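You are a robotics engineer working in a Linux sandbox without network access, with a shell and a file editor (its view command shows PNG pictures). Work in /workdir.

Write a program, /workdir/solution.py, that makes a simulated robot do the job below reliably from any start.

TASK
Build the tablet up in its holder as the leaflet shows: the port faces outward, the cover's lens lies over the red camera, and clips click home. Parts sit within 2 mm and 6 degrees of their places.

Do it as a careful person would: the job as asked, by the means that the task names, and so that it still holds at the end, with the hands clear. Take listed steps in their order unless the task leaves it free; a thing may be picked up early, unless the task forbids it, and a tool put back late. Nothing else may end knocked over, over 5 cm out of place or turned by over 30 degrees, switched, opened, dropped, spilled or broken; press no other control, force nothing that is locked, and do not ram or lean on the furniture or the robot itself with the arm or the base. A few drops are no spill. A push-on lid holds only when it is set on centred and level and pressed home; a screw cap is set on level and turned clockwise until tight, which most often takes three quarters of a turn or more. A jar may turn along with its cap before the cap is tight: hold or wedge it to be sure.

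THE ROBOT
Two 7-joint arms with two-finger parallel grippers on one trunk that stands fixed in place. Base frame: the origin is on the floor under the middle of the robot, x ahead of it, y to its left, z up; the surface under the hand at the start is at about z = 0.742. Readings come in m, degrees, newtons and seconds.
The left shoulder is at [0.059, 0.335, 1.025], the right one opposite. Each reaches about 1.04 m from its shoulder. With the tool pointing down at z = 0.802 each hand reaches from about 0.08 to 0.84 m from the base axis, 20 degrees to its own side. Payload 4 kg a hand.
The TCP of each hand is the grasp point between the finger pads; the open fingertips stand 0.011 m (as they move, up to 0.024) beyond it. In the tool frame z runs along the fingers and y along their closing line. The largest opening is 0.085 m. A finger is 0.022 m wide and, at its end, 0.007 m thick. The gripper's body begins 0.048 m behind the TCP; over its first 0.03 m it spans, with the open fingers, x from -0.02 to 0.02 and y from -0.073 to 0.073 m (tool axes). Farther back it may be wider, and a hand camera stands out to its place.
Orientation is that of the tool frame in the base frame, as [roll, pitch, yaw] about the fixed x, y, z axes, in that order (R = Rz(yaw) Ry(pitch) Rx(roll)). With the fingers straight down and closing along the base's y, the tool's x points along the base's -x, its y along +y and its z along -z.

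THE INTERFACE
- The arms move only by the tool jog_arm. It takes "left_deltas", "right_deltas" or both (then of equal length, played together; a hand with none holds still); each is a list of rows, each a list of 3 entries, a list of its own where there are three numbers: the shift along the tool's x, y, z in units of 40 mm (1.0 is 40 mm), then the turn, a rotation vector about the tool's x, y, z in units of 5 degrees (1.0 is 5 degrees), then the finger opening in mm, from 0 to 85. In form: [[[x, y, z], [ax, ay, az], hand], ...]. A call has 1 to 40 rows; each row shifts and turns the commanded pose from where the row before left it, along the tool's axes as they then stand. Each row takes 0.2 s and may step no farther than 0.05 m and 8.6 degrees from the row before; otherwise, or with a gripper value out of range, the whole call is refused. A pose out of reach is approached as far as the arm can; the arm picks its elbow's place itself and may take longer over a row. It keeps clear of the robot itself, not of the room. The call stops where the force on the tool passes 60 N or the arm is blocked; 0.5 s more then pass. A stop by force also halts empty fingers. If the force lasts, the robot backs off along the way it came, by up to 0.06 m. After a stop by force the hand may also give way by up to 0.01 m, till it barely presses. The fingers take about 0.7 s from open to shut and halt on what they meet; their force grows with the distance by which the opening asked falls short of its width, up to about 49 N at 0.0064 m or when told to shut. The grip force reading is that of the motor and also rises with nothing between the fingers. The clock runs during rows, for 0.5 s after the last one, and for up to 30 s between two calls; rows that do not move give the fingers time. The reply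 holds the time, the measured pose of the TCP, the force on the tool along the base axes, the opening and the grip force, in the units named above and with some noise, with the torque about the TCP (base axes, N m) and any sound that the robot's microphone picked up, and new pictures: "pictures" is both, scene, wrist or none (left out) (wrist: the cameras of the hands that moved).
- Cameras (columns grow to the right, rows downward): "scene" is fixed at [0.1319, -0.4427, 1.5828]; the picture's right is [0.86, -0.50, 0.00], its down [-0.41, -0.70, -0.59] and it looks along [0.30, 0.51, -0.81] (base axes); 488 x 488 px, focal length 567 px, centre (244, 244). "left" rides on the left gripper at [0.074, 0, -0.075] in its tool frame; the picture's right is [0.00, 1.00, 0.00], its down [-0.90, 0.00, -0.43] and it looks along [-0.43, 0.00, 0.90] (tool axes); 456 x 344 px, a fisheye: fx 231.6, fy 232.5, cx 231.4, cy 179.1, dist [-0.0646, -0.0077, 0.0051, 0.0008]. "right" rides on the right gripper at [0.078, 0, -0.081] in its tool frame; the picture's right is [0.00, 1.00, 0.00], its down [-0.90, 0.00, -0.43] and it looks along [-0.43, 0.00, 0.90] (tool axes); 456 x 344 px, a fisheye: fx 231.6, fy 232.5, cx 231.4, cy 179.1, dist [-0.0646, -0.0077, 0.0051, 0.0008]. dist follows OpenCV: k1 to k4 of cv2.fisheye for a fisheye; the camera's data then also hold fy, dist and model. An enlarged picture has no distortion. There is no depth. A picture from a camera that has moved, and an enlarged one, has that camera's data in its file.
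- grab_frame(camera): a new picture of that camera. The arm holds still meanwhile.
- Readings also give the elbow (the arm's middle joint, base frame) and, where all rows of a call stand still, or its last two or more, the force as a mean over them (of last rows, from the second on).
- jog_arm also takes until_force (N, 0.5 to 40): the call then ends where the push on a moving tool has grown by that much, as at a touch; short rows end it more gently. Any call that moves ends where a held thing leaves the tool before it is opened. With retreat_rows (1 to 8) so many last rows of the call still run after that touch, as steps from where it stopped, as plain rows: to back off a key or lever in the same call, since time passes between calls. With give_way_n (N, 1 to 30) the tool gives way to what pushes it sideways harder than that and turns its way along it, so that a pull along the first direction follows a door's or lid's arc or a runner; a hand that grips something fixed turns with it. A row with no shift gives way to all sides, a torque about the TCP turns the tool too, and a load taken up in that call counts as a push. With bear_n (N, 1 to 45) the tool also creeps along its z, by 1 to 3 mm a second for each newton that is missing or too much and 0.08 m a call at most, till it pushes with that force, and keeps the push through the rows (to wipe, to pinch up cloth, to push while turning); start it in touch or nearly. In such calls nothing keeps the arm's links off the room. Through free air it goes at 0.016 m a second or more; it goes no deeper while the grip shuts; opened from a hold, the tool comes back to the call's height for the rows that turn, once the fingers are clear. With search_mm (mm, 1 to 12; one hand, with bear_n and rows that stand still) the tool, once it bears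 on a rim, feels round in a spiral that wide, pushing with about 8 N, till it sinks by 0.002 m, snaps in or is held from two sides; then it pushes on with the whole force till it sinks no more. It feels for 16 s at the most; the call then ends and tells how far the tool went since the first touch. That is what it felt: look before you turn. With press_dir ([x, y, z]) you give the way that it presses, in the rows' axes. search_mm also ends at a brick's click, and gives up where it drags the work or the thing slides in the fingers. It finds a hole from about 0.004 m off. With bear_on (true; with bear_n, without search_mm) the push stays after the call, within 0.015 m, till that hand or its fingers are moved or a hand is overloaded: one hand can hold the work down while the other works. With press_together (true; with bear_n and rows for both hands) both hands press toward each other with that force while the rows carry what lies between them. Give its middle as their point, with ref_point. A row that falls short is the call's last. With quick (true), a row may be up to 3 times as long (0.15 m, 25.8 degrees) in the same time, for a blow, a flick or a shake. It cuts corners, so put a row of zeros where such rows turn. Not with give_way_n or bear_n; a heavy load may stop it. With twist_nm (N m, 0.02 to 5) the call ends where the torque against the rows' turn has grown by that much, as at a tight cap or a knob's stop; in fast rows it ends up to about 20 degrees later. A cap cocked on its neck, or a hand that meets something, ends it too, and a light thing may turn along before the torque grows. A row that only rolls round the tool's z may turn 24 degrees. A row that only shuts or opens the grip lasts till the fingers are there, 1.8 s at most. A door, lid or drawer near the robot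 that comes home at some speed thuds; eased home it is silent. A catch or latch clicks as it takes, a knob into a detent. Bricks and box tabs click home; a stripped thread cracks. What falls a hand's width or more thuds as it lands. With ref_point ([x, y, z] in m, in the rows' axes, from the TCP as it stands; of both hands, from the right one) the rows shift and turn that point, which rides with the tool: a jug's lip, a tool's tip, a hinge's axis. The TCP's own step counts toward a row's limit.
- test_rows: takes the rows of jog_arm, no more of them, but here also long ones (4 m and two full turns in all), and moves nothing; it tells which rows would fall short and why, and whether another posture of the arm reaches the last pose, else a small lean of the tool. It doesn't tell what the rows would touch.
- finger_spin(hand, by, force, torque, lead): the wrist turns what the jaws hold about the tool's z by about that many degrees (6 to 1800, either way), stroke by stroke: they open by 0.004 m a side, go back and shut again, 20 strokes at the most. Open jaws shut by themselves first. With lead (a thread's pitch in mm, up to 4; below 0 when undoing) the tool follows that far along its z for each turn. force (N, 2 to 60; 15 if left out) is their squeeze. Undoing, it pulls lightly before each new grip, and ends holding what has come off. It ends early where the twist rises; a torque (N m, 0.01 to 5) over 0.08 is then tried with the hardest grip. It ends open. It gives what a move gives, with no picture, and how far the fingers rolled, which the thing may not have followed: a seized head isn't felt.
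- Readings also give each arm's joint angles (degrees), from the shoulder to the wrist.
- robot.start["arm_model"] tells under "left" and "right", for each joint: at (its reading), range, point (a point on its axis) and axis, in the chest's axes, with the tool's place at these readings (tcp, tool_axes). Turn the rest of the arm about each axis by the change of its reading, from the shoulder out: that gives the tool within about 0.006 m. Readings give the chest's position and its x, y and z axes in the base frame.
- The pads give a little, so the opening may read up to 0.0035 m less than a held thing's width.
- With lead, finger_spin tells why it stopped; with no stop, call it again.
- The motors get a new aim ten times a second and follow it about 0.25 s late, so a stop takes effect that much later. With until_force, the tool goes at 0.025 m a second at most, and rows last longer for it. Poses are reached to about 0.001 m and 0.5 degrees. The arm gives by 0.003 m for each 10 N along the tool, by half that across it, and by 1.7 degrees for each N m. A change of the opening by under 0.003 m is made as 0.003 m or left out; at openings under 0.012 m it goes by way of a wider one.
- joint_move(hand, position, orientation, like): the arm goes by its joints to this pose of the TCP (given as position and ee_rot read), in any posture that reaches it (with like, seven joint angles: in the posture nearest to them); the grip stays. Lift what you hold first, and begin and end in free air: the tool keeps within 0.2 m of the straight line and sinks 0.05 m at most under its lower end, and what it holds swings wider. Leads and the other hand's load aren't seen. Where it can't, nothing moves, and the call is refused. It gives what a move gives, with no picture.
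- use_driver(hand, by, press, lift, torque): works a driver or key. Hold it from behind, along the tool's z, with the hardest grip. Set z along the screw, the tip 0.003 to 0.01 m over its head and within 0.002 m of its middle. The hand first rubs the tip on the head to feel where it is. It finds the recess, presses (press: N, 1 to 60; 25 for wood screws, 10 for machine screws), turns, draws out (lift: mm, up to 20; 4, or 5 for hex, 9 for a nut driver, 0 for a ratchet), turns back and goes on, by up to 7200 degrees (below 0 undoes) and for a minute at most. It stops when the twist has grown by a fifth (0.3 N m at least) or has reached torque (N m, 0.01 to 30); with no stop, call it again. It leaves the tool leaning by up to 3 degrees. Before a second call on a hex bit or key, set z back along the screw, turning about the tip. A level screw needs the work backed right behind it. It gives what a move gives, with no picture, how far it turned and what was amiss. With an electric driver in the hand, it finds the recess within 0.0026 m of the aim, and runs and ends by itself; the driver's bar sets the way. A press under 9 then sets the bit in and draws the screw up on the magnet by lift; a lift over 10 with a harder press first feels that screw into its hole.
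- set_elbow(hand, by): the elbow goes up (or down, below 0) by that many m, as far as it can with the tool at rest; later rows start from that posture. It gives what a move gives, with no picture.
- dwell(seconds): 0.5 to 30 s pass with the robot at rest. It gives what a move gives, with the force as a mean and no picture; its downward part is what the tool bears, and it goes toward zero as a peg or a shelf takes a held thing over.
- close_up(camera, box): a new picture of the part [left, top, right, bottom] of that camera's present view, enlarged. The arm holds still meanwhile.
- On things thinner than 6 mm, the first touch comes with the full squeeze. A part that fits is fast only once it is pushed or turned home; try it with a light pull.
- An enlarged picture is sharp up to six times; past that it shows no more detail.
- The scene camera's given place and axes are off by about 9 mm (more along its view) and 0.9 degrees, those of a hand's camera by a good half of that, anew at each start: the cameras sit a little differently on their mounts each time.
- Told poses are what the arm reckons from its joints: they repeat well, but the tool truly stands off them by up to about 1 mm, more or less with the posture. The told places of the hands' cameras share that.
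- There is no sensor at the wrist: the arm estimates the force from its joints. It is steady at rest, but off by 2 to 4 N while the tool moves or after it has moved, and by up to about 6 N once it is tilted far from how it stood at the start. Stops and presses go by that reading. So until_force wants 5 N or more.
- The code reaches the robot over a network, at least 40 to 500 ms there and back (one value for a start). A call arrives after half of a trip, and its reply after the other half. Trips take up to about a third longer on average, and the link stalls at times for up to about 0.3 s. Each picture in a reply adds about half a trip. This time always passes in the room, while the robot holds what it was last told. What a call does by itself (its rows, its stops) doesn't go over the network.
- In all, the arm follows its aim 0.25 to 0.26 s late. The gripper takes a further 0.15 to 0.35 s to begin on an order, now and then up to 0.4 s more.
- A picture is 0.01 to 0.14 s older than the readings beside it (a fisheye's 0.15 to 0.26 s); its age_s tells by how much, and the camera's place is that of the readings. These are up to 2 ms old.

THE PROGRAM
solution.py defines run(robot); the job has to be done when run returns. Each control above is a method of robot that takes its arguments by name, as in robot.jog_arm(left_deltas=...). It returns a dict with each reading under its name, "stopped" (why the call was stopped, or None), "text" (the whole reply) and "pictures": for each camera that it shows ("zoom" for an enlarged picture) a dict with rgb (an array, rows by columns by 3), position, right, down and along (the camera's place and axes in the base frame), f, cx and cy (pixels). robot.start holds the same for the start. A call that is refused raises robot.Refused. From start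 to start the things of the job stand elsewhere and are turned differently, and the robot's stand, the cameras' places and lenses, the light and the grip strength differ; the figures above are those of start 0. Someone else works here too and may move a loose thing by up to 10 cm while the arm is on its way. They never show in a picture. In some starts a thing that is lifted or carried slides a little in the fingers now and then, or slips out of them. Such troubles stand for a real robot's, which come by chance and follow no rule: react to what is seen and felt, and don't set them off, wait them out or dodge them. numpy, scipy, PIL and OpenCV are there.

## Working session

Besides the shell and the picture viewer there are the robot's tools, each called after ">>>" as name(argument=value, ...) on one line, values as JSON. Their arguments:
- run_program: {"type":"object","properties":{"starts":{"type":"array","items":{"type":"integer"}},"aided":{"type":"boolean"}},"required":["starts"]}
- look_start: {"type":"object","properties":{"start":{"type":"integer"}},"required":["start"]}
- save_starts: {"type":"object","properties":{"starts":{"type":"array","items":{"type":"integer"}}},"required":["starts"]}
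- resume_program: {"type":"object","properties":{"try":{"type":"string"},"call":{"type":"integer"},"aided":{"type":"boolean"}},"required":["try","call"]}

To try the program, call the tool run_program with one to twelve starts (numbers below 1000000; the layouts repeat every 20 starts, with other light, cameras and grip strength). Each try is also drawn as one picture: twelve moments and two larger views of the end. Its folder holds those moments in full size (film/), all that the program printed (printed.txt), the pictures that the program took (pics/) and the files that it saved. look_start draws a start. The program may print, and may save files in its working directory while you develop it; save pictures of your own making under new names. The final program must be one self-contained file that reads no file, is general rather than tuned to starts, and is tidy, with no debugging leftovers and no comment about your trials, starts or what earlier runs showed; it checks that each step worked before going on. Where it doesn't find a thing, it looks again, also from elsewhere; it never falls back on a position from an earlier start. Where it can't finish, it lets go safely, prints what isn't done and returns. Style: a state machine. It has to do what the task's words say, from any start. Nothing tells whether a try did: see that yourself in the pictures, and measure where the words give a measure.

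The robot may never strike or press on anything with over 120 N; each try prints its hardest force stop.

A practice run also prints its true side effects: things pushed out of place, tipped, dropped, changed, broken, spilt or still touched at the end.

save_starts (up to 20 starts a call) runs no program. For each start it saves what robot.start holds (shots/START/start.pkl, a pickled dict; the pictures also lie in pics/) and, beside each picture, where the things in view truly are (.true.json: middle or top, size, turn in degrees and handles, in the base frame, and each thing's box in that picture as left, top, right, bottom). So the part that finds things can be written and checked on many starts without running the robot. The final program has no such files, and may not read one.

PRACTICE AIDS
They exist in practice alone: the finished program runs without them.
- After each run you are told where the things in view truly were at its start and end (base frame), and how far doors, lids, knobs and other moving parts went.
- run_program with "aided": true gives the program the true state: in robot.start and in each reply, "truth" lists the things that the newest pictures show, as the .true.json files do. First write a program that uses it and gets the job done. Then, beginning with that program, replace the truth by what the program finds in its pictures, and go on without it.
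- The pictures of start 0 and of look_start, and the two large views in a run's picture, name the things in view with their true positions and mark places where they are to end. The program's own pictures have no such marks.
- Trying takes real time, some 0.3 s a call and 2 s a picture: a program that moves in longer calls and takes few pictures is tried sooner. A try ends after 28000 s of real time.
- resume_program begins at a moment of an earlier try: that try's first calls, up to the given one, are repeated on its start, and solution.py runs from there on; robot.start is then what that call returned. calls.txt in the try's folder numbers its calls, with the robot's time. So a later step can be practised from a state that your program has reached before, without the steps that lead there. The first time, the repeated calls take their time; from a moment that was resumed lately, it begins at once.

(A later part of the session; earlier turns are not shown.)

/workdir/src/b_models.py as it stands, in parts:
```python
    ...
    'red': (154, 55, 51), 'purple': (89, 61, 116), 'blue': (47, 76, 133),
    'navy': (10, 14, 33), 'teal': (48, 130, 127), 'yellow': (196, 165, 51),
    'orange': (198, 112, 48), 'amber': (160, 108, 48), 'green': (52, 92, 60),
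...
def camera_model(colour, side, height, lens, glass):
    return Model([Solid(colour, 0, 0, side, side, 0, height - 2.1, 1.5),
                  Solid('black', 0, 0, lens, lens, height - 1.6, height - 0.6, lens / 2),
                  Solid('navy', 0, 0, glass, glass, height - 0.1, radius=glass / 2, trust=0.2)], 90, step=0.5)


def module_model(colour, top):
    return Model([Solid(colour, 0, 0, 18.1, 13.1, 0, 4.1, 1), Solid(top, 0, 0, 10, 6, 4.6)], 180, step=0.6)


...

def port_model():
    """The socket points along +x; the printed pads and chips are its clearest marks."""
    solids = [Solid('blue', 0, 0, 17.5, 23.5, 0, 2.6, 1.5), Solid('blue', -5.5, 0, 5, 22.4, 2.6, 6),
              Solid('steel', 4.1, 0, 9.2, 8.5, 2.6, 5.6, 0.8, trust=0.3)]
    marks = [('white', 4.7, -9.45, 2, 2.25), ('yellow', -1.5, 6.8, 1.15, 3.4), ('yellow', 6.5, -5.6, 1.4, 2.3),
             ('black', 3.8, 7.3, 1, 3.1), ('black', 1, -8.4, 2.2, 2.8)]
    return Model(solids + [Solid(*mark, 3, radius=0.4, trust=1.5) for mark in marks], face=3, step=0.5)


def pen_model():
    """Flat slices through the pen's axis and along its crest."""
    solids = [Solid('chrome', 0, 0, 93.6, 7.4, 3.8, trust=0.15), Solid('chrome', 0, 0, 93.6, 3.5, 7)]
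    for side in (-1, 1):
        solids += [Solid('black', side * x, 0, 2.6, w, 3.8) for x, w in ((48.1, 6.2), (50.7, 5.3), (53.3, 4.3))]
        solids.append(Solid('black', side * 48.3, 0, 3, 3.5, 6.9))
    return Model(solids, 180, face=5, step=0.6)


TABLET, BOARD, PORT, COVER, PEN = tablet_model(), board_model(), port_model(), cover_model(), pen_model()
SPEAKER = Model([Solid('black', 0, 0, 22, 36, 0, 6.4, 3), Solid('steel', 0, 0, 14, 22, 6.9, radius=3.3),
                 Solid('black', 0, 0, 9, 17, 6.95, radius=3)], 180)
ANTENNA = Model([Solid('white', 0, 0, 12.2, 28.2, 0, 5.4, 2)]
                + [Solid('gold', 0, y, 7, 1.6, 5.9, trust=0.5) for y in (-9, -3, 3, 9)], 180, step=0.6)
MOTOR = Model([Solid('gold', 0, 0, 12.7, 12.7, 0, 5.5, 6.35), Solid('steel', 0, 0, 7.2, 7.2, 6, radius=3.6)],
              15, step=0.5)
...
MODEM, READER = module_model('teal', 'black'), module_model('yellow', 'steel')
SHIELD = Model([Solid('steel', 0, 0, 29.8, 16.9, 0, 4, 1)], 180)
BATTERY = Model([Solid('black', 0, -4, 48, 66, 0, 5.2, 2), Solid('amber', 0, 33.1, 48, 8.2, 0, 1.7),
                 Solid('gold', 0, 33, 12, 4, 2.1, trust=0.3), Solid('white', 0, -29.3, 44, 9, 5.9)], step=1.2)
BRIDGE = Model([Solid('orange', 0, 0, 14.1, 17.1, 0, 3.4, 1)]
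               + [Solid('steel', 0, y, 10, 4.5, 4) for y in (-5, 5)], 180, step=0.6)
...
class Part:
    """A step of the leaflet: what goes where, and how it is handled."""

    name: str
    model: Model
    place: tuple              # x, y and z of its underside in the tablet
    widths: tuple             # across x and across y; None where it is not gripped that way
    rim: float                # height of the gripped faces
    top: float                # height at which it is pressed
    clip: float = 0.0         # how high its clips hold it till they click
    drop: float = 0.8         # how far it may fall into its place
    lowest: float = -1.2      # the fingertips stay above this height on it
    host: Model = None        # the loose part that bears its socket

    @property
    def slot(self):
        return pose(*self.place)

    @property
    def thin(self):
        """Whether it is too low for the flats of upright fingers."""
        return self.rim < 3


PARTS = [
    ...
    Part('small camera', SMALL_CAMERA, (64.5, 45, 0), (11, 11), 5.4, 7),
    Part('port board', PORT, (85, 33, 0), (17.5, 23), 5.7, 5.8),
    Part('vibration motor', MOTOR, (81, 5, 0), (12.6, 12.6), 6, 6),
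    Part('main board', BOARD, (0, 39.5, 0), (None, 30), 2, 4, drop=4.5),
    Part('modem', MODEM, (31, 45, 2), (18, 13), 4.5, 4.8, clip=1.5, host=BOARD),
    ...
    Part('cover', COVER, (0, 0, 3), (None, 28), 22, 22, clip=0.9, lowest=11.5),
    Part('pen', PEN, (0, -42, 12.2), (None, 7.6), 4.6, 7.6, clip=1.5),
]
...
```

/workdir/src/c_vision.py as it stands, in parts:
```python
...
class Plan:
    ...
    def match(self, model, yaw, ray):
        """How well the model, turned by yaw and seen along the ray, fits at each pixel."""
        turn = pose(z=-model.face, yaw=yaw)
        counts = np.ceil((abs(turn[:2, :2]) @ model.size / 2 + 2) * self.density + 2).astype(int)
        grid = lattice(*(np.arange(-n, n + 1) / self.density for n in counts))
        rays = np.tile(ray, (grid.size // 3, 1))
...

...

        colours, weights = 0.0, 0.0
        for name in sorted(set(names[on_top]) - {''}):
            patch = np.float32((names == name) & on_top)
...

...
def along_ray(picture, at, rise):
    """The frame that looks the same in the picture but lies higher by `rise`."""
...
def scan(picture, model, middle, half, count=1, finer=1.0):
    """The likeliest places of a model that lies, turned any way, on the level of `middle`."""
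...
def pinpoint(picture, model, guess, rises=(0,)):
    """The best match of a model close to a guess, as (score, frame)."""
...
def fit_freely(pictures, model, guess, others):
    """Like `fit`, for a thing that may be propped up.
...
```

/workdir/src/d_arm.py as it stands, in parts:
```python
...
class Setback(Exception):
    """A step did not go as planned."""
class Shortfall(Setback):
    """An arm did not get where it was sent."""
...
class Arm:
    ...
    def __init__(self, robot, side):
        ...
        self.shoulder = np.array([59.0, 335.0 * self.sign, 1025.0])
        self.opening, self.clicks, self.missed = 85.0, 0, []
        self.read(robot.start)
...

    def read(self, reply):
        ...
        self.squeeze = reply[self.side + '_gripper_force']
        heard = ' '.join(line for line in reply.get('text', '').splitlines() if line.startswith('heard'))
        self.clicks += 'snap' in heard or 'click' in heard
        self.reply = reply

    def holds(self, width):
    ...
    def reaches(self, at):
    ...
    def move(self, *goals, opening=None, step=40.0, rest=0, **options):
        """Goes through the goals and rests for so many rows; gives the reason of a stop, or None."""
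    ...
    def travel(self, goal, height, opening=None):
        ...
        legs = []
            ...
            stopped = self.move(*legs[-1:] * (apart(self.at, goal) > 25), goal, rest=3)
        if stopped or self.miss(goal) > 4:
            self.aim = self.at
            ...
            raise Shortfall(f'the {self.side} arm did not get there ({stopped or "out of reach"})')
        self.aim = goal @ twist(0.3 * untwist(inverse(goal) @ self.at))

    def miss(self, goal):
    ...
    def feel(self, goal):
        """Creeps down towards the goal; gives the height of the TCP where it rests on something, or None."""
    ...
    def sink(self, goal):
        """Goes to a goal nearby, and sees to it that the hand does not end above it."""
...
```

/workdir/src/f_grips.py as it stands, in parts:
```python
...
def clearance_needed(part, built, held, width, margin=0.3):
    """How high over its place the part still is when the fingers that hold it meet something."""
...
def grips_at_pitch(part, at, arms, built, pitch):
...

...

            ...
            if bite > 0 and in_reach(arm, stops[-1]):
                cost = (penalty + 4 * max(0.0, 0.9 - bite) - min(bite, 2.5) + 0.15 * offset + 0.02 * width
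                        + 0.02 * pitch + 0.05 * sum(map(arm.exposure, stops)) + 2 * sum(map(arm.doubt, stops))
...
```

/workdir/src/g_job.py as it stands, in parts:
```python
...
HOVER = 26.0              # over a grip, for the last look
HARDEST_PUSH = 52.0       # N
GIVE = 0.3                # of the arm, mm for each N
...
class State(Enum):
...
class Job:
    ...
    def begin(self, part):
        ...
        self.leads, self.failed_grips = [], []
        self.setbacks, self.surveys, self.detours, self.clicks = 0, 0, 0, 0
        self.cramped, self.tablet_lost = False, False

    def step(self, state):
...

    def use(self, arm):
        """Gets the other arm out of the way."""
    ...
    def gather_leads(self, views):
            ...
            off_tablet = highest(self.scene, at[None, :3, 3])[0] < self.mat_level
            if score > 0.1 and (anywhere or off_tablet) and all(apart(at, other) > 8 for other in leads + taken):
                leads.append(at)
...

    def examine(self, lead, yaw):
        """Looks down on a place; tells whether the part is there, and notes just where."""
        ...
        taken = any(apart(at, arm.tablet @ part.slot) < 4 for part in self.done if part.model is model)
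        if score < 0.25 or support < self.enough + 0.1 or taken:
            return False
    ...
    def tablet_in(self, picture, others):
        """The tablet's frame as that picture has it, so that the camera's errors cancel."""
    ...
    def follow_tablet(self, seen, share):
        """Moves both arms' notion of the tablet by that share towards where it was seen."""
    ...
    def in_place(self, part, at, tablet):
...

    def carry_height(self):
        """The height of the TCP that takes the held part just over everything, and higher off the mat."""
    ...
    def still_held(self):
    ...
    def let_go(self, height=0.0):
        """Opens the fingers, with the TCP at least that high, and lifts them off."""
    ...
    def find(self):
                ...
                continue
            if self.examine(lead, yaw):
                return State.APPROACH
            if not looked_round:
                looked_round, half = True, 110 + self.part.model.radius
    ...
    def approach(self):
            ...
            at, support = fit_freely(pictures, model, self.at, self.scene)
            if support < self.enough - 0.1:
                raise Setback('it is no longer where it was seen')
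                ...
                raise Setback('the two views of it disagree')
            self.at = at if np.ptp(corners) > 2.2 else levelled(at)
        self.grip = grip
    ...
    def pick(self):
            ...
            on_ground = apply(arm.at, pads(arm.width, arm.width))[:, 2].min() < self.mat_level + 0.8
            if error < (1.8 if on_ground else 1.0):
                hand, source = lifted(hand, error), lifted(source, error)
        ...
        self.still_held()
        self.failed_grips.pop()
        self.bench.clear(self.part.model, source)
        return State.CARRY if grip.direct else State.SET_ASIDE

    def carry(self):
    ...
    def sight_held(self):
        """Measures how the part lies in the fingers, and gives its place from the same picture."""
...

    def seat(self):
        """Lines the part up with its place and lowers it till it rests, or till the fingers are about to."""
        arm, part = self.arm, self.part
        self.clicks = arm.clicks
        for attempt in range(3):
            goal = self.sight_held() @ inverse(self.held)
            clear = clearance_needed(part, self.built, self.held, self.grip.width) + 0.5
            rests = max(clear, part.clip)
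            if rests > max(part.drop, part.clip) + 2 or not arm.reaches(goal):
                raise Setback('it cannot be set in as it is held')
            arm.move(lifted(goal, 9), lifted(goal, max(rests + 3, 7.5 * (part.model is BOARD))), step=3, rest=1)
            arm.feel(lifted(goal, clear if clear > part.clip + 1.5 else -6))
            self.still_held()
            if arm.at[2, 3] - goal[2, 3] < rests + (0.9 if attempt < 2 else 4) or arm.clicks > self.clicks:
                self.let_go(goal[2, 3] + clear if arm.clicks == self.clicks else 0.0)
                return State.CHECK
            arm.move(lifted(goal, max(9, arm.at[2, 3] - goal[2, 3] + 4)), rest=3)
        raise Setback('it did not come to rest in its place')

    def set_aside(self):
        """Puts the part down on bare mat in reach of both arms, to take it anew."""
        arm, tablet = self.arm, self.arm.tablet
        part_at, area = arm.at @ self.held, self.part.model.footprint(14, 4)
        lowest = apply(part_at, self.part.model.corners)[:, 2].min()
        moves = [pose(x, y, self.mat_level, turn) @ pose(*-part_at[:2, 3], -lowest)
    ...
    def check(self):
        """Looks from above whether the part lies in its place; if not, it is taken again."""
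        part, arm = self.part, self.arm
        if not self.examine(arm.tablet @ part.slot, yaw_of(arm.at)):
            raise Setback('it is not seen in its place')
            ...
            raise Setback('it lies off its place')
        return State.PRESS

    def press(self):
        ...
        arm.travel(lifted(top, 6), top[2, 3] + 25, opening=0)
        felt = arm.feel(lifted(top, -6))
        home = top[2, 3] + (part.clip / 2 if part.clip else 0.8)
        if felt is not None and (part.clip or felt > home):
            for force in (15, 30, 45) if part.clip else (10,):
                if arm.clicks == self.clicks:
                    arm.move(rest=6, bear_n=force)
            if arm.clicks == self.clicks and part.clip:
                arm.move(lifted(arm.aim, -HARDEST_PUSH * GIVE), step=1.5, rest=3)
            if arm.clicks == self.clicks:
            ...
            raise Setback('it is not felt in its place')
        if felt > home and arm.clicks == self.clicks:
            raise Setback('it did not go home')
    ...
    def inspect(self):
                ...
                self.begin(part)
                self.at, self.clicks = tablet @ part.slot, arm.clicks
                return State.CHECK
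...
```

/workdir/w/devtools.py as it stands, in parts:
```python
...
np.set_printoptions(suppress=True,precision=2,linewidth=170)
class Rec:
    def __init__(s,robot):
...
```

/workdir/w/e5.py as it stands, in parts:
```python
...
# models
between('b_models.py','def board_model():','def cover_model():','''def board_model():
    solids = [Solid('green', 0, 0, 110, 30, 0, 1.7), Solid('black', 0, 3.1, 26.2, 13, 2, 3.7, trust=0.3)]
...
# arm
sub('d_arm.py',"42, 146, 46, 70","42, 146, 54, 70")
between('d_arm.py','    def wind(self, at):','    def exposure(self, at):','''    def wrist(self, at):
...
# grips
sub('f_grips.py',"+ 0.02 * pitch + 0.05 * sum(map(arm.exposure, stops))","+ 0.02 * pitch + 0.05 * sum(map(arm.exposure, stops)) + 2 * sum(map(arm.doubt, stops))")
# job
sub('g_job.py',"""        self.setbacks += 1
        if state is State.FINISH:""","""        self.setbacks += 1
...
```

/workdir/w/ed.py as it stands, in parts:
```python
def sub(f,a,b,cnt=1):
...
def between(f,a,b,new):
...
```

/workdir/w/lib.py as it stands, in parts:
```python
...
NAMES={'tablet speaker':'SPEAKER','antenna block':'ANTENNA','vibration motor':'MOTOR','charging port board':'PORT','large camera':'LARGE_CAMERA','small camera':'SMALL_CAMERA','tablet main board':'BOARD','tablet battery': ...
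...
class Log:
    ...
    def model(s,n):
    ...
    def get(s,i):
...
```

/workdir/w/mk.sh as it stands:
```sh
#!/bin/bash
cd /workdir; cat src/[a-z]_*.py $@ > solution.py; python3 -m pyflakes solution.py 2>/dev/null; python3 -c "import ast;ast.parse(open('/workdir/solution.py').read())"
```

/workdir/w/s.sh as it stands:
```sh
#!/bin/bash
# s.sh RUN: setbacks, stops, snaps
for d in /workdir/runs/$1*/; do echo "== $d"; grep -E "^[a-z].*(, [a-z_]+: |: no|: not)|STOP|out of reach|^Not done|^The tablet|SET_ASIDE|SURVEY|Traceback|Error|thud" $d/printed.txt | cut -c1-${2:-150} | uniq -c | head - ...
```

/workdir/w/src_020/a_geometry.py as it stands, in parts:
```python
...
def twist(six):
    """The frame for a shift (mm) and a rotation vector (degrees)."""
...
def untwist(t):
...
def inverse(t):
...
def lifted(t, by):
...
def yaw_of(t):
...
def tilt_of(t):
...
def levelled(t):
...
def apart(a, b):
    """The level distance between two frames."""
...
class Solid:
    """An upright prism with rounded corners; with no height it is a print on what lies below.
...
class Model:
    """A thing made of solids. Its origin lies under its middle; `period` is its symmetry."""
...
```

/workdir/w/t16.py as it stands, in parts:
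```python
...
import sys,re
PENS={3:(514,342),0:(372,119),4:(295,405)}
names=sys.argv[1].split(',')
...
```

```bash
cd /workdir && cat > w/e6.py <<'EOF'
import sys; sys.path.insert(0,'w')
from ed import *
between('b_models.py','def port_model():','TABLET, BOARD, PORT','''def port_model():
    """The socket points along +x; the printed pads and chips are its clearest marks."""
    solids = [Solid('blue', 0, 0, 17.8, 23.75, 0, 2.5, 1.5, ridge=0.5), Solid('blue', -5.5, 0, 4.7, 22.4, 2.6, 6),
              Solid('steel', 4.1, 0, 9.4, 8.8, 2.6, 5.6, 0.8, trust=0.3)]
    marks = [('white', 4.8, -9.45, 2, 2.25), ('yellow', -1.4, 6.8, 1.15, 3.4), ('yellow', 6.5, -5.6, 1.4, 2.3),
             ('black', 3.8, 7.3, 1, 3.1), ('black', 1.1, -8.4, 2.2, 2.8)]
    return Model(solids + [Solid(*mark, 3, radius=0.4, trust=1.5) for mark in marks], face=3, step=0.5)


def pen_model():
    """Flat slices through the pen's axis and along its crest."""
    solids = [Solid('chrome', 0, 0, 95, 7.9, 3.8, trust=0.3), Solid('chrome', 0, 0, 93.8, 3.7, 7, ridge=0.9)]
    for side in (-1, 1):
        solids += [Solid('black', side * x, 0, 2.62, w, 3.8) for x, w in ((48.8, 6.7), (51.4, 5.5), (54, 4.3))]
        solids.append(Solid('black', side * 48.4, 0, 3, 3.7, 6.9))
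    return Model(solids, 180, face=5, step=0.6)


''')
sub('b_models.py',"Solid(colour, 0, 0, side, side, 0, height - 2.1, 1.5)","Solid(colour, 0, 0, side, side, 0, height - 2.1, 1.5, ridge=0.5)")
sub('b_models.py',"Solid('navy', 0, 0, glass","Solid('glass', 0, 0, glass")
sub('b_models.py',"'navy': (10","'glass': (10")
sub('b_models.py',"18.1, 13.1, 0, 4.1, 1)","18.1, 13.1, 0, 4.1, 1, ridge=0.4)")
sub('b_models.py',"22, 36, 0, 6.4, 3)","22, 36, 0, 6.4, 3, ridge=0.5)")
sub('b_models.py',"12.2, 28.2, 0, 5.4, 2)","12.2, 28.2, 0, 5.4, 2, ridge=0.5)")
sub('b_models.py',"12.7, 12.7, 0, 5.5, 6.35)","12.7, 12.7, 0, 5.5, 6.35, ridge=0.5)")
sub('b_models.py',"29.8, 16.9, 0, 4, 1)","29.8, 16.9, 0, 4, 1, ridge=0.5)")
sub('b_models.py',"48, 66, 0, 5.2, 2), Solid('amber', 0, 33.1, 48, 8.2, 0, 1.7),","48, 66, 0, 5.2, 2, ridge=0.7), Solid('amber', 0, 33.1, 48, 8.2, 0, 1.7),")
sub('b_models.py',"14.1, 17.1, 0, 3.4, 1)","14.1, 17.1, 0, 3.4, 1, ridge=0.5)")
sub('b_models.py',"""    host: Model = None ""","""    proof: float = 0.55       # the share of its edges that has to be seen
    host: Model = None """)
sub('b_models.py',"(17.5, 23), 5.7, 5.8)","(17.5, 23), 5.7, 5.8, proof=0.5)")
sub('b_models.py',"2, 4, drop=4.5)","2, 4, drop=4.5, proof=0.5)")
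sub('b_models.py',"4.6, 7.6, clip=1.5)","4.6, 7.6, clip=1.5, proof=0.4)")
sub('c_vision.py',"set(names[on_top]) - {''}","set(names[on_top]) - {'', 'glass'}")
between('d_arm.py',"        if stopped or self.miss(goal) > 4:","        self.aim = goal @ twist(0.3","""        if stopped and 'left the tool' in stopped:
            raise Setback('it slipped out of the fingers')
        if stopped or self.miss(goal) > 4:
            self.aim = self.at
            self.missed.append(goal)
            raise Shortfall(f'the {self.side} arm did not get there ({stopped or "out of reach"})')
""")
sub('f_grips.py',"cost = (penalty + 4 * max(0.0, 0.9 - bite) - min","shallow = 8 * (1.2 - bite) if part.thin else 4 * (0.9 - bite)\n                cost = (penalty + max(0.0, shallow) - min")
between('g_job.py',"    @property\n    def enough","    def use(self","""    @property
    def clicked(self):
        return any(arm.clicked for arm in self.arms)

    def listen(self):
        \"\"\"Forgets the clicks that were heard so far.\"\"\"
        for arm in self.arms:
            arm.clicked = False

""")
sub('d_arm.py',"self.opening, self.clicks, self.missed = 85.0, 0, []","self.opening, self.clicked, self.missed = 85.0, False, []")
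sub('d_arm.py',"""        heard = ' '.join(line for line in reply.get('text', '').splitlines() if line.startswith('heard'))
        self.clicks += 'snap' in heard or 'click' in heard
""","""        self.clicked |= any(sound in str(reply.get('heard')) for sound in ('snap', 'click'))
""")
sub('g_job.py',"""        self.setbacks, self.surveys, self.detours, self.clicks = 0, 0, 0, 0
        self.cramped, self.tablet_lost = False, False
""","""        self.setbacks, self.surveys, self.detours = 0, 0, 0
        self.pressed, self.cramped, self.tablet_lost = False, False, False
        self.listen()
""")
sub('g_job.py',"if score > 0.1 and","if score > 0.07 and")
sub('g_job.py',"def examine(self, lead, yaw):","def examine(self, lead, yaw, leniency=0.0):")
sub('g_job.py',"if score < 0.25 or support < self.enough + 0.1 or taken:","if score < 0.2 or support < self.part.proof - leniency or taken:")
sub('g_job.py',"if support < self.enough - 0.1:","if support < self.part.proof - 0.2:",2)
sub('g_job.py',"""            if self.examine(lead, yaw):
                return State.APPROACH
""","""            if self.examine(lead, yaw):
                return State.PRESS if not self.pressed and self.seated() else State.APPROACH
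""")
sub('g_job.py',"    def carry_height(self):",'''    def seated(self):
        """Whether the last look from above showed the part in its place."""
        if apart(self.at, self.arm.tablet @ self.part.slot) > 5:
            return False
        tablet = self.tablet_in(self.picture, [(self.part.model, self.at)])
        self.follow_tablet(tablet, 0.4)
        return self.in_place(self.part, self.at, tablet)

    def carry_height(self):''')
between('g_job.py',"        part, arm = self.part, self.arm\n        if not self.examine(","        return State.PRESS","""        if not self.examine(self.arm.tablet @ self.part.slot, yaw_of(self.arm.at), leniency=0.15):
            raise Setback('it is not seen in its place')
        if not self.seated():
            raise Setback('it lies off its place')
""")
sub('g_job.py',"np.ptp(corners) > 2.2 else","np.ptp(corners) > 2.2 + model.radius / 40 else")
sub('g_job.py',"1.8 if on_ground else 1.0","1.8 if on_ground else 1.2")
sub('g_job.py',"""        self.failed_grips.pop()
""","""        self.failed_grips.pop()
        self.pressed = False
        self.listen()
""")
between('g_job.py',"    def seat(self):","    def set_aside(self):",'''    def seat(self):
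        """Lines the part up with its place and lowers it till it rests, or till the fingers do."""
        arm, part = self.arm, self.part
        for attempt in range(3):
            goal = self.sight_held() @ inverse(self.held)
            clear, near = (clearance_needed(part, self.built, self.held, self.grip.width, margin) + 0.5
                           for margin in (0.3, 2.0))
            rests = max(clear, part.clip)
            if rests > max(part.drop, part.clip) + 2.5 or not arm.reaches(goal):
                raise Setback('it cannot be set in as it is held')
            arm.move(lifted(goal, 9), lifted(goal, max(rests + 3, 7.5 * (part.model is BOARD))), step=3, rest=1)
            lowest = lifted(goal, clear if clear > part.clip + 1.5 else -6)
            if arm.feel(lowest) is None and arm.holds(self.grip.width):
                arm.sink(lifted(lowest, 0.3))
            self.still_held()
            gap = arm.at[2, 3] - goal[2, 3]
            on_fingers = abs(gap - near) < 1 and near < part.clip + 2.8 and part.clip
            if self.clicked or on_fingers or gap < rests + (0.9 if attempt < 2 else 4):
                self.let_go(0.0 if self.clicked else goal[2, 3] + (near if on_fingers else clear))
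                return State.CHECK
            arm.move(lifted(goal, max(9, gap + 4)), rest=3)
        raise Setback('it did not come to rest in its place')

''')
s=open('src/g_job.py').read()
s=s.replace("if arm.clicks == self.clicks and part.clip:","if part.clip and not self.clicked:").replace("if arm.clicks == self.clicks:","if not self.clicked:").replace("and arm.clicks == self.clicks:","and not self.clicked:")
s=s.replace("self.at, self.clicks = tablet @ part.slot, arm.clicks","self.at = tablet @ part.slot")
s=s.replace("        felt = arm.feel(lifted(top, -6))\n        home","        self.pressed = True\n        felt = arm.feel(lifted(top, -6))\n        home")
s=s.replace("step=1.5, rest=3)","step=0.6, rest=3)").replace("HARDEST_PUSH = 52.0","HARDEST_PUSH = 51.0")
open('src/g_job.py','w').write(s)
EOF
python3 w/e6.py; grep -n "clicks\|enough" src/*; grep -A9 -m1 "^FIND shield" runs/021_start4/printed.txt | cut -c1-150; cd w; python3 t11.py PEN 020_start3 021_start0 021_start4 | cut -c1-130 | head -24;  python3 t16.py PEN,LARGE_CAMERA,SMALL_CAMERA,PORT 021_start4 021_start0 020_start3
```

```text
src/g_job.py:80:        """Forgets the clicks that were heard so far."""
src/g_job.py:399:        """Feels with shut fingers that the part lies flat; a clip is pushed till it clicks."""
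FIND shield can [call 334, 718 s, cpu 134]
     pinpoint 0.84
     #86 fit_freely SHIELD q=0.81 [356.49 148.99 742.08] yaw 18.9 tilt 0.1 d [ 0.45 -0.14 -0.05  0.09  0.04 -0.1 ]
APPROACH shield can [call 337, 728 s, cpu 135]
     #87 fit_freely SHIELD q=0.67 [356.83 149.45 739.71] yaw 19.4 tilt 13.0 d [  0.47   0.33  -2.38   2.02 -12.86   0.71]
shield can, approach: the two views of it disagree
RECOVER shield can [call 339, 732 s, cpu 137]
FIND shield can [call 340, 734 s, cpu 137]
     pinpoint 0.83
     #88 fit_freely SHIELD q=0.85 [356.5  148.98 742.12] yaw 19.0 tilt 0.1 d [ 0.46 -0.16 -0.01  0.11 -0.04 -0.02]
start3 149 FIND pen PEN q 0.66 z 740.0 tilt 0.4 vs old [-0.24 -0.83 -0.31  0.46 -3.09  1.37] 0.3s
start3 150 APPROACH pen PEN q 0.50 z 740.0 tilt 0.8 vs old [-0.03 -0.54 -0.48  1.75 -0.98  1.15] 0.5s
start3 151 SEAT pen PEN q 0.76 z 777.6 tilt 1.0 vs old [-0.23  0.01 -0.61 -0.17  0.44  0.03] 0.1s
start3 152 SEAT pen PEN q 0.76 z 777.6 tilt 0.9 vs old [-2.48  0.16 -4.25  0.3   3.3   0.  ] 0.1s
start3 154 CHECK pen PEN q 0.58 z 772.9 tilt 0.3 vs old [-3.57 -0.4   5.16 -0.55 -5.08  0.08] 0.5s
start0 185 FIND pen PEN q 0.52 z 741.7 tilt 0.6 vs old [-0.2   0.22 -1.8  -0.01 -4.57  0.22] 0.3s
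start0 186 APPROACH pen PEN q 0.36 z 741.9 tilt 0.3 vs old [-0.39  0.   -2.79  0.02 -4.32  0.01] 0.4s
start0 187 SEAT pen PEN q 0.40 z 777.4 tilt 0.8 vs old [-1.03  0.03 -1.23  0.09  0.58 -0.15] 0.1s
start0 188 SEAT pen PEN q 0.46 z 777.3 tilt 1.1 vs old [-3.93  0.2  -4.59 -0.34 -3.77 -0.78] 0.1s
start0 190 CHECK pen PEN q 0.48 z 765.7 tilt 0.4 vs old [ 0.42  0.38  0.13  0.01  3.56 -0.21] 0.5s
start4 147 FIND pen PEN q 0.42 z 733.8 tilt 0.4 vs old [ 1.14  0.11 -3.51  0.    0.78 -0.07] 0.3s
start4 148 FIND pen PEN q 0.48 z 733.2 tilt 0.5 vs old [-0.62  0.13 -4.82  0.    1.24 -0.09] 0.3s
start4 149 FIND pen PEN q 0.45 z 731.6 tilt 1.3 vs old [ 1.61  0.03 -5.14 -0.   -1.15  0.01] 0.3s
start4 150 APPROACH pen PEN q 0.35 z 701.0 tilt 1.5 vs old [ -1.78  -0.17 -10.03   0.    -1.59   0.01] 0.5s
start4 151 FIND pen PEN q 0.41 z 735.4 tilt 0.0 vs old [ 0.67  0.19 -1.13  0.    1.83 -0.05] 0.3s
start4 152 FIND pen PEN q 0.42 z 732.1 tilt 2.0 vs old [-0.73  0.14 -4.82 -0.   -0.81  0.  ] 0.3s
start4 153 FIND pen PEN q 0.41 z 736.3 tilt 1.4 vs old [ 0.38  0.28  0.55  0.    2.83 -0.13] 0.3s
start4 154 FIND pen PEN q 0.70 z 780.3 tilt 1.7 vs old [-5.7  -0.09 16.16  0.02  2.15 -0.15] 0.5s
start4 155 FIND pen PEN q 0.73 z 778.6 tilt 2.8 vs old [ 7.35  2.23 23.35  0.02  4.34 -0.05] 0.5s
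start4 156 FIND pen PEN q 0.66 z 779.0 tilt 0.9 vs old [-7.37  0.09 16.77 -0.    0.04 -0.09] 0.5s
start4 157 FIND pen PEN q 0.63 z 752.1 tilt 1.4 vs old [-1.36 -0.19 -6.24  0.    4.5  -0.26] 0.5s
start4 158 FIND pen PEN q 0.57 z 749.9 tilt 0.9 vs old [-2.66 -0.23 -6.11 -0.01  1.14 -0.02] 0.5s
start4 160 FIND pen PEN q 0.61 z 750.3 tilt 2.3 vs old [-0.97 -0.16 -4.68  0.    3.58 -0.33] 0.5s
start4 161 FIND pen PEN q 0.61 z 749.4 tilt 1.3 vs old [-1.   -0.16 -4.34  0.01  0.27 -0.06] 0.5s
start4 PEN [0] [(0.39, 382, -95), (0.34, 449, -302)] 6.7s
start4 LARGE_CAMERA [0.29] [(0.17, 746, -111), (0.14, 564, 167)] 1.8s
start4 SMALL_CAMERA [0.51] [(0.21, 453, -250), (0.21, 453, -340)] 1.7s
start4 PORT [0.27] [(0.2, 551, 6), (0.2, 551, 2)] 12.1s
start0 PEN [0.43] [(0.3, 470, -9), (0.29, 665, -111)] 6.8s
start0 LARGE_CAMERA [0.32] [(0.18, 716, -69), (0.13, 733, 3)] 1.7s
start0 SMALL_CAMERA [0.44] [(0.24, 566, -26), (0.21, 566, -23)] 1.7s
start0 PORT [0.31] [(0.2, 551, -45), (0.12, 403, 31)] 12.0s
start3 PEN [0.38] [(0.32, 470, 90), (0.32, 470, -9)] 6.8s
start3 LARGE_CAMERA [0.4] [(0.16, 720, -59), (0.14, 564, 116)] 1.7s
start3 SMALL_CAMERA [0.4] [(0.24, 566, -27), (0.22, 565, -24)] 1.7s
start3 PORT [0.29] [(0.2, 551, -45), (0.12, 287, 173)] 12.1s
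```

```bash
cd /workdir/w && sed -i 's/4:(295,405)/4:(349,376)/' t16.py && python3 t16.py PEN 021_start4 && cat > t20.py <<'EOF'
from lib import *
for run in ('020_start3','021_start0','021_start4'):
    L=Log(run)
    for i,h in enumerate(L.shots):
        if h['model']!='PEN' or h['tag'].split()[0] not in ('FIND','CHECK') or i>164 and run[-1]=='4': continue
        P,m,at,o=L.get(i); p=P[-1]; lead=levelled(h['start']); half=m.radius+16
        found=[scan(p,m,along_ray(p,lead,r)[:3,3],half,finer=1.5)[0] for r in (0,6)]
        s0,a=max(found,key=lambda f:f[0]); s,a=pinpoint(p,m,a,(-3,0,3)); b,q=fit_freely([p],m,a,o)
        print(run[-1],i,'scan %.2f pin %.2f q %.2f'%(s0,s,q),b[:3,3],'%.1f'%tilt_of(b),untwist(inverse(a)@b))
EOF
python3 t20.py
```

```text
start4 PEN [0.43] [(0.39, 382, -95), (0.34, 449, -302)] 6.7s
3 149 scan 0.43 pin 0.46 q 0.66 [513.67 340.82 739.66] 1.1 [-0.2  -1.13 -2.51  0.    1.06  0.55]
3 154 scan 0.44 pin 0.49 q 0.83 [480.26  39.97 765.38] 0.9 [ 0.29 -1.39 -3.79 -0.04  0.89 -0.56]
0 185 scan 0.38 pin 0.43 q 0.52 [372.64 118.67 741.72] 0.6 [ 0.02  0.7  -0.18 -0.    0.62  0.19]
0 190 scan 0.40 pin 0.49 q 0.48 [479.62  41.01 765.72] 0.5 [ 0.63 -0.06 -3.18 -0.    0.53 -0.44]
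4 147 scan 0.11 pin 0.11 q 0.14 [ 406.5  -227.49  740.27] 0.6 [ 0.53  0.1  -1.86 -0.    0.55  0.07]
4 148 scan 0.12 pin 0.12 q 0.15 [ 425.98 -215.91  743.57] 1.2 [ 1.22 -0.13 -1.48 -0.    1.21 -0.26]
4 149 scan 0.13 pin 0.12 q 0.13 [ 424.   -216.73  742.83] 0.8 [-0.21 -0.31  0.7   0.   -0.85 -0.86]
4 151 scan 0.14 pin 0.13 q 0.13 [ 429.23 -216.08  745.21] 0.1 [ 0.32 -0.01  0.16  0.    0.13 -0.27]
4 152 scan 0.14 pin 0.13 q 0.14 [ 400.51 -216.2   741.12] 0.4 [ 0.42 -0.17 -0.93  0.    0.39 -0.23]
4 153 scan 0.15 pin 0.23 q 0.12 [ 505.48 -240.05  748.37] 0.0 [ 0.09 -0.18  0.24 -0.   -0.05 -0.44]
4 154 scan 0.08 pin 0.08 q 0.08 [583.41 115.52 757.06] 0.1 [-0.    0.18  0.13 -0.    0.12  0.62]
4 155 scan 0.05 pin 0.05 q 0.17 [617.06  55.12 760.34] 1.8 [ 0.57  0.16  0.42  0.    1.83 -0.41]
4 156 scan 0.09 pin 0.10 q 0.11 [583.68 113.27 760.1 ] 0.2 [-1.02 -0.36  0.17 -0.    0.16 -1.04]
4 157 scan 0.13 pin 0.16 q 0.53 [538.71 -17.91 759.78] 3.3 [-0.83 -0.77 -0.15  0.    3.29 -0.28]
4 158 scan 0.15 pin 0.19 q 0.54 [529.5  -18.21 754.62] 2.5 [-1.14 -1.27 -5.23  0.    2.46 -0.19]
4 160 scan 0.14 pin 0.17 q 0.47 [538.94 -17.56 760.05] 2.9 [-0.79 -0.59  0.2   0.    2.9  -0.3 ]
4 161 scan 0.14 pin 0.17 q 0.44 [530.95 -17.27 761.84] 2.4 [-0.   -0.59  1.99  0.   -2.37  0.26]
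4 162 scan 0.15 pin 0.18 q 0.48 [538.92 -17.64 759.49] 2.8 [-0.72 -0.82 -0.36  0.    2.85 -0.94]
4 164 scan 0.14 pin 0.18 q 0.45 [530.84 -17.68 760.25] 0.8 [ 0.3  -0.72  0.39  0.    0.76 -0.07]
```

```bash
cd /workdir/w && cat > t21.py <<'EOF'
from lib import *
import sys
R={}
for run in sys.argv[1:]:
    L=Log(run)
    for i,h in enumerate(L.shots):
        if not isinstance(h['model'],str) or h['model']=='PEN' or h['tag'].split()[0] not in ('FIND','CHECK'): continue
        if h['model'] not in [n for n in NAMES.values()]: continue
        P,m,at,o=L.get(i); p=P[-1]
        if m is BOARD and 'board' not in h['tag']: continue
        s,a=pinpoint(p,m,levelled(h['start'])); b,q=fit_freely([p],m,a,o)
        R.setdefault(h['model'],[]).append('%s%s:%.2f/%.2f'%(h['tag'][0],run[-1],s,q))
for k,v in R.items(): print(k,*v[:16])
EOF
python3 t21.py 021_start0 > o1.txt & python3 t21.py 021_start4; wait; cat o1.txt
```

```text
SPEAKER F4:0.84/0.85 C4:0.91/0.98 F4:0.83/0.87 C4:0.92/0.99
LARGE_CAMERA F4:0.77/0.93 C4:0.84/0.92
ANTENNA F4:0.67/0.62 C4:0.84/1.00
SMALL_CAMERA F4:0.76/0.98 C4:0.78/0.79
PORT F4:0.50/0.65 C4:0.55/0.67
MOTOR F4:0.81/0.88 C4:0.78/0.90
BOARD F4:0.52/0.67 F4:0.53/0.77 C4:0.40/0.72
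MODEM F4:0.66/0.94 C4:0.90/0.82
READER F4:0.79/0.95 C4:0.83/0.93
SHIELD F4:0.86/0.81 F4:0.86/0.85 C4:0.85/0.94
BATTERY F4:0.78/0.93 C4:0.78/0.88 F4:0.80/0.83 C4:0.62/0.86
BRIDGE F4:0.71/0.96 C4:0.71/0.95 F4:0.74/0.95 C4:0.69/0.95
COVER F4:0.83/0.94 C4:0.80/0.92
SPEAKER F0:0.83/0.92 C0:0.90/0.89 F0:0.82/0.87 C0:0.87/0.95
LARGE_CAMERA F0:0.73/0.89 C0:0.83/0.86
ANTENNA F0:0.81/0.99 C0:0.86/1.00
SMALL_CAMERA F0:0.78/0.98 C0:0.82/0.79
PORT F0:0.49/0.72 F0:0.00/0.02 F0:0.48/0.72 F0:0.62/0.78 F0:0.51/0.90 C0:0.66/0.75 F0:0.68/0.79 C0:0.62/0.75
MOTOR F0:0.78/0.89 C0:0.77/0.85
BOARD F0:0.35/0.69 F0:0.55/0.88 C0:0.51/0.73
MODEM F0:0.73/0.86 F0:0.72/0.93 C0:0.89/1.00
READER F0:0.81/0.95 C0:0.87/1.00
SHIELD F0:0.87/0.84 C0:0.81/0.89
BATTERY F0:0.77/0.91 C0:0.71/0.94 F0:0.72/0.92 C0:0.72/0.78
BRIDGE F0:0.73/1.00 F0:0.75/0.89 F0:0.72/0.95 F0:0.72/0.95 F0:0.71/0.94 F0:0.72/0.95 F0:0.72/0.95 F0:0.70/0.94 F0:0.68/0.86 C0:0.73/0.92 F0:0.78/0.95 C0:0.75/0.82
COVER F0:0.84/0.95 F0:0.85/0.94 C0:0.79/0.88
```

```bash
cd /workdir && sed -i 's/if score < 0.2 or support/if score < 0.25 or support/' src/g_job.py && python3 - <<'EOF'
s=open('w/devtools.py').read()
s=s.replace("class Rec:","""import builtins,re
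DEVLOG=open('dev.txt','w')
def print(*a):
    builtins.print(*a,file=DEVLOG,flush=True)
    if re.match(r'Not done|The tablet',str(a[0])): builtins.print(*a)
class Rec:""",1)
open('w/devtools.py','w').write(s)
EOF
cat > w/p.sh <<'EOF'
#!/bin/bash
# p.sh RUN [from-pattern] [lines] [before]: compact log
d=$(ls -d /workdir/runs/$1*/ | head -1); f=$d/dev.txt; [ -f $f ] || f=$d/printed.txt
if [ -n "$2" ]; then grep -B${4:-0} -A${3:-40} -m1 "$2" $f | grep -v "^     pinpoint 0.[4-9]" | sed -E 's/, cpu [0-9]+//; s/ +/ /g; s/\[ /[/g' | cut -c1-165; else cut -c1-175 $f; fi
EOF
sed -i 's#$d/printed.txt#$d/dev.txt#g' w/s.sh; w/mk.sh w/devtools.py
```

```text
(no output)
```

>>> run_program(starts=[1,2,5,6], aided=true)

```text
start 1: the program ran to its end; ended at 1002 s after 340 calls; force stops 0; side effects: none; picture: runs/022_start1/film.png
truly, at the start (base frame, m): tablet speaker middle [0.339, 0.08, 0.745], turned -26.0 degrees; tablet speaker middle [0.357, -0.138, 0.745], turned -96.0 degrees; antenna block middle [0.258, 0.065, 0.743], turned 3.0 degrees; vibration motor middle [0.429, -0.091, 0.745], turned -129.0 degrees; charging port board middle [0.357, -0.063, 0.745], turned -171.0 degrees; large camera middle [0.284, -0.169, 0.746], turned -65.0 degrees; small camera middle [0.606, 0.006, 0.745], turned 67.0 degrees; tablet main board middle [0.519, -0.26, 0.748], turned -63.0 degrees; tablet battery middle [0.463, -0.207, 0.745], turned -74.0 degrees; tablet battery middle [0.338, -0.267, 0.745], turned 167.0 degrees; battery bridge middle [0.399, -0.347, 0.744], turned -121.0 degrees; battery bridge middle [0.601, -0.278, 0.744], turned 80.0 degrees; shield can middle [0.67, -0.373, 0.742], turned -72.0 degrees; card reader middle [0.415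, -0.271, 0.744], turned -146.0 degrees; modem module middle [0.586, -0.194, 0.744], turned 120.0 degrees; tablet back cover middle [0.5, 0.142, 0.753], turned 4.0 degrees
truly, at the end (base frame, m): tablet speaker middle [0.49, 0.021, 0.757], turned -90.0 degrees; tablet speaker middle [0.49, -0.141, 0.757], turned -90.0 degrees; antenna block middle [0.53, 0.023, 0.757], turned -90.0 degrees; vibration motor middle [0.524, -0.141, 0.757], turned -151.0 degrees; charging port board middle [0.553, -0.145, 0.757], turned -90.0 degrees; large camera middle [0.563, 0.018, 0.758], turned 0.0 degrees; small camera middle [0.565, -0.124, 0.757], turned -1.0 degrees; tablet main board middle [0.559, -0.057, 0.76], turned -90.0 degrees; tablet battery middle [0.463, -0.207, 0.745], turned -74.0 degrees; tablet battery middle [0.338, -0.267, 0.745], turned 167.0 degrees; battery bridge middle [0.399, -0.347, 0.744], turned -121.0 degrees; battery bridge middle [0.601, -0.278, 0.744], turned 80.0 degrees; shield can middle [0.67, -0.373, 0.742], turned -72.0 degrees; card reader middle [0.415, -0.271, 0.744], turned -146.0 degrees; modem module middle [0.586, -0.194, 0.744], turned 120.0 degrees; tablet back cover middle [0.5, 0.142, 0.753], turned 4.0 degrees
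Not done: main board, modem, card reader, shield can, left battery, right battery, left bridge, right bridge, cover, pen

start 2: the program ran to its end; ended at 1240 s after 521 calls; force stops 0; side effects: none; picture: runs/022_start2/film.png
truly, at the start (base frame, m): tablet speaker middle [0.477, -0.206, 0.745], turned 156.0 degrees; tablet speaker middle [0.372, 0.28, 0.745], turned 149.0 degrees; antenna block middle [0.723, 0.085, 0.745], turned 107.0 degrees; vibration motor middle [0.499, 0.069, 0.745], turned -82.0 degrees; charging port board middle [0.447, 0.125, 0.745], turned -113.0 degrees; large camera middle [0.402, 0.103, 0.746], turned -77.0 degrees; small camera middle [0.537, -0.048, 0.745], turned -94.0 degrees; tablet main board middle [0.54, -0.225, 0.751], turned -90.0 degrees; tablet battery middle [0.675, -0.197, 0.745], turned -92.0 degrees; tablet battery middle [0.697, -0.277, 0.745], turned 7.0 degrees; battery bridge middle [0.446, -0.01, 0.744], turned 136.0 degrees; battery bridge middle [0.583, -0.152, 0.744], turned 35.0 degrees; shield can middle [0.723, -0.092, 0.744], turned -162.0 degrees; card reader middle [0.71, -0.036, 0.744], turned -28.0 degrees; modem module middle [0.41, -0.051, 0.744], turned 82.0 degrees; tablet back cover middle [0.603, 0.184, 0.753], turned -2.0 degrees
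truly, at the end (base frame, m): tablet speaker middle [0.589, -0.091, 0.757], turned -90.0 degrees; tablet speaker middle [0.59, 0.07, 0.757], turned 90.0 degrees; antenna block middle [0.63, 0.073, 0.757], turned 89.0 degrees; vibration motor middle [0.624, -0.091, 0.757], turned -66.0 degrees; charging port board middle [0.652, -0.095, 0.757], turned -90.0 degrees; large camera middle [0.662, 0.067, 0.758], turned -90.0 degrees; small camera middle [0.665, -0.075, 0.757], turned 179.0 degrees; tablet main board middle [0.659, -0.011, 0.756], turned -90.0 degrees; tablet battery middle [0.602, 0.022, 0.757], turned -90.0 degrees; tablet battery middle [0.602, -0.043, 0.757], turned -90.0 degrees; battery bridge middle [0.641, -0.043, 0.759], turned -90.0 degrees; battery bridge middle [0.641, 0.023, 0.759], turned 90.0 degrees; shield can middle [0.662, -0.011, 0.759], turned -90.0 degrees; modem module middle [0.665, -0.042, 0.759], turned 90.0 degrees; tablet back cover middle [0.62, -0.01, 0.768], turned -90.0 degrees; tablet pen middle [0.578, -0.01, 0.77], turned -90.0 degrees
The tablet is built.

start 5: the program ran to its end; ended at 1297 s after 521 calls; force stops 0; side effects: none; picture: runs/022_start5/film.png
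truly, at the start (base frame, m): tablet speaker middle [0.709, 0.026, 0.745], turned 178.0 degrees; tablet speaker middle [0.476, 0.092, 0.745], turned -166.0 degrees; antenna block middle [0.47, 0.373, 0.745], turned 39.0 degrees; vibration motor middle [0.524, 0.145, 0.745], turned 165.0 degrees; charging port board middle [0.459, 0.26, 0.745], turned -93.0 degrees; large camera middle [0.417, 0.101, 0.746], turned -129.0 degrees; small camera middle [0.404, -0.074, 0.745], turned 59.0 degrees; tablet main board middle [0.54, -0.125, 0.751], turned -90.0 degrees; tablet battery middle [0.481, 0.017, 0.745], turned -74.0 degrees; tablet battery middle [0.601, -0.098, 0.745], turned 19.0 degrees; battery bridge middle [0.359, 0.086, 0.742], turned 160.0 degrees; battery bridge middle [0.385, -0.016, 0.744], turned 36.0 degrees; shield can middle [0.442, -0.196, 0.744], turned 97.0 degrees; card reader middle [0.494, -0.048, 0.744], turned 111.0 degrees; modem module middle [0.45, -0.152, 0.744], turned -34.0 degrees; tablet back cover middle [0.601, 0.272, 0.753], turned -1.0 degrees
truly, at the end (base frame, m): tablet speaker middle [0.59, 0.171, 0.757], turned 89.0 degrees; tablet speaker middle [0.59, 0.009, 0.757], turned 89.0 degrees; antenna block middle [0.631, 0.173, 0.757], turned -90.0 degrees; charging port board middle [0.654, 0.005, 0.757], turned -90.0 degrees; large camera middle [0.662, 0.168, 0.758], turned 90.0 degrees; small camera middle [0.666, 0.026, 0.757], turned 179.0 degrees; tablet main board middle [0.66, 0.091, 0.756], turned -90.0 degrees; tablet battery middle [0.602, 0.058, 0.757], turned -90.0 degrees; tablet battery middle [0.602, 0.123, 0.757], turned -90.0 degrees; battery bridge middle [0.642, 0.057, 0.759], turned -90.0 degrees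; battery bridge middle [0.642, 0.123, 0.759], turned -90.0 degrees; shield can middle [0.663, 0.091, 0.759], turned 89.0 degrees; card reader middle [0.665, 0.122, 0.759], turned 90.0 degrees; modem module middle [0.665, 0.06, 0.759], turned 90.0 degrees; tablet back cover middle [0.621, 0.09, 0.768], turned -90.0 degrees; tablet pen middle [0.578, 0.09, 0.77], turned -90.0 degrees
The tablet is built.

start 6: the program ran to its end; ended at 1246 s after 561 calls; force stops 1, the hardest at 60 N; side effects: none; picture: runs/022_start6/film.png
truly, at the start (base frame, m): tablet speaker middle [0.312, 0.205, 0.745], turned -26.0 degrees; tablet speaker middle [0.612, -0.021, 0.745], turned -135.0 degrees; antenna block middle [0.317, -0.252, 0.745], turned 115.0 degrees; vibration motor middle [0.564, -0.218, 0.745], turned 100.0 degrees; charging port board middle [0.358, 0.149, 0.745], turned 17.0 degrees; large camera middle [0.469, -0.197, 0.746], turned 50.0 degrees; small camera middle [0.419, -0.325, 0.745], turned -17.0 degrees; tablet main board middle [0.383, -0.237, 0.744], turned -93.0 degrees; tablet battery middle [0.594, -0.33, 0.745], turned -175.0 degrees; tablet battery middle [0.392, -0.02, 0.745], turned 75.0 degrees; battery bridge middle [0.504, -0.231, 0.744], turned 171.0 degrees; battery bridge middle [0.325, -0.194, 0.744], turned 36.0 degrees; shield can middle [0.466, -0.264, 0.744], turned 80.0 degrees; card reader middle [0.376, 0.046, 0.744], turned -7.0 degrees; modem module middle [0.339, 0.107, 0.744], turned 12.0 degrees; tablet back cover middle [0.504, 0.148, 0.753], turned 1.0 degrees
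truly, at the end (base frame, m): tablet speaker middle [0.49, 0.022, 0.757], turned -90.0 degrees; tablet speaker middle [0.49, -0.14, 0.757], turned -90.0 degrees; antenna block middle [0.53, 0.024, 0.757], turned -90.0 degrees; charging port board middle [0.553, -0.144, 0.757], turned -90.0 degrees; large camera middle [0.562, 0.019, 0.758], turned 92.0 degrees; small camera middle [0.565, -0.124, 0.757], turned 0.0 degrees; tablet main board middle [0.56, -0.059, 0.756], turned -90.0 degrees; tablet battery middle [0.502, -0.093, 0.757], turned -90.0 degrees; tablet battery middle [0.502, -0.026, 0.757], turned -90.0 degrees; battery bridge middle [0.542, -0.026, 0.759], turned -90.0 degrees; battery bridge middle [0.542, -0.092, 0.759], turned 90.0 degrees; shield can middle [0.563, -0.059, 0.759], turned 90.0 degrees; card reader middle [0.565, -0.028, 0.759], turned 90.0 degrees; modem module middle [0.565, -0.09, 0.759], turned 90.0 degrees; tablet back cover middle [0.52, -0.059, 0.768], turned -90.0 degrees; tablet pen middle [0.478, -0.059, 0.77], turned 90.0 degrees
The tablet is built.
```

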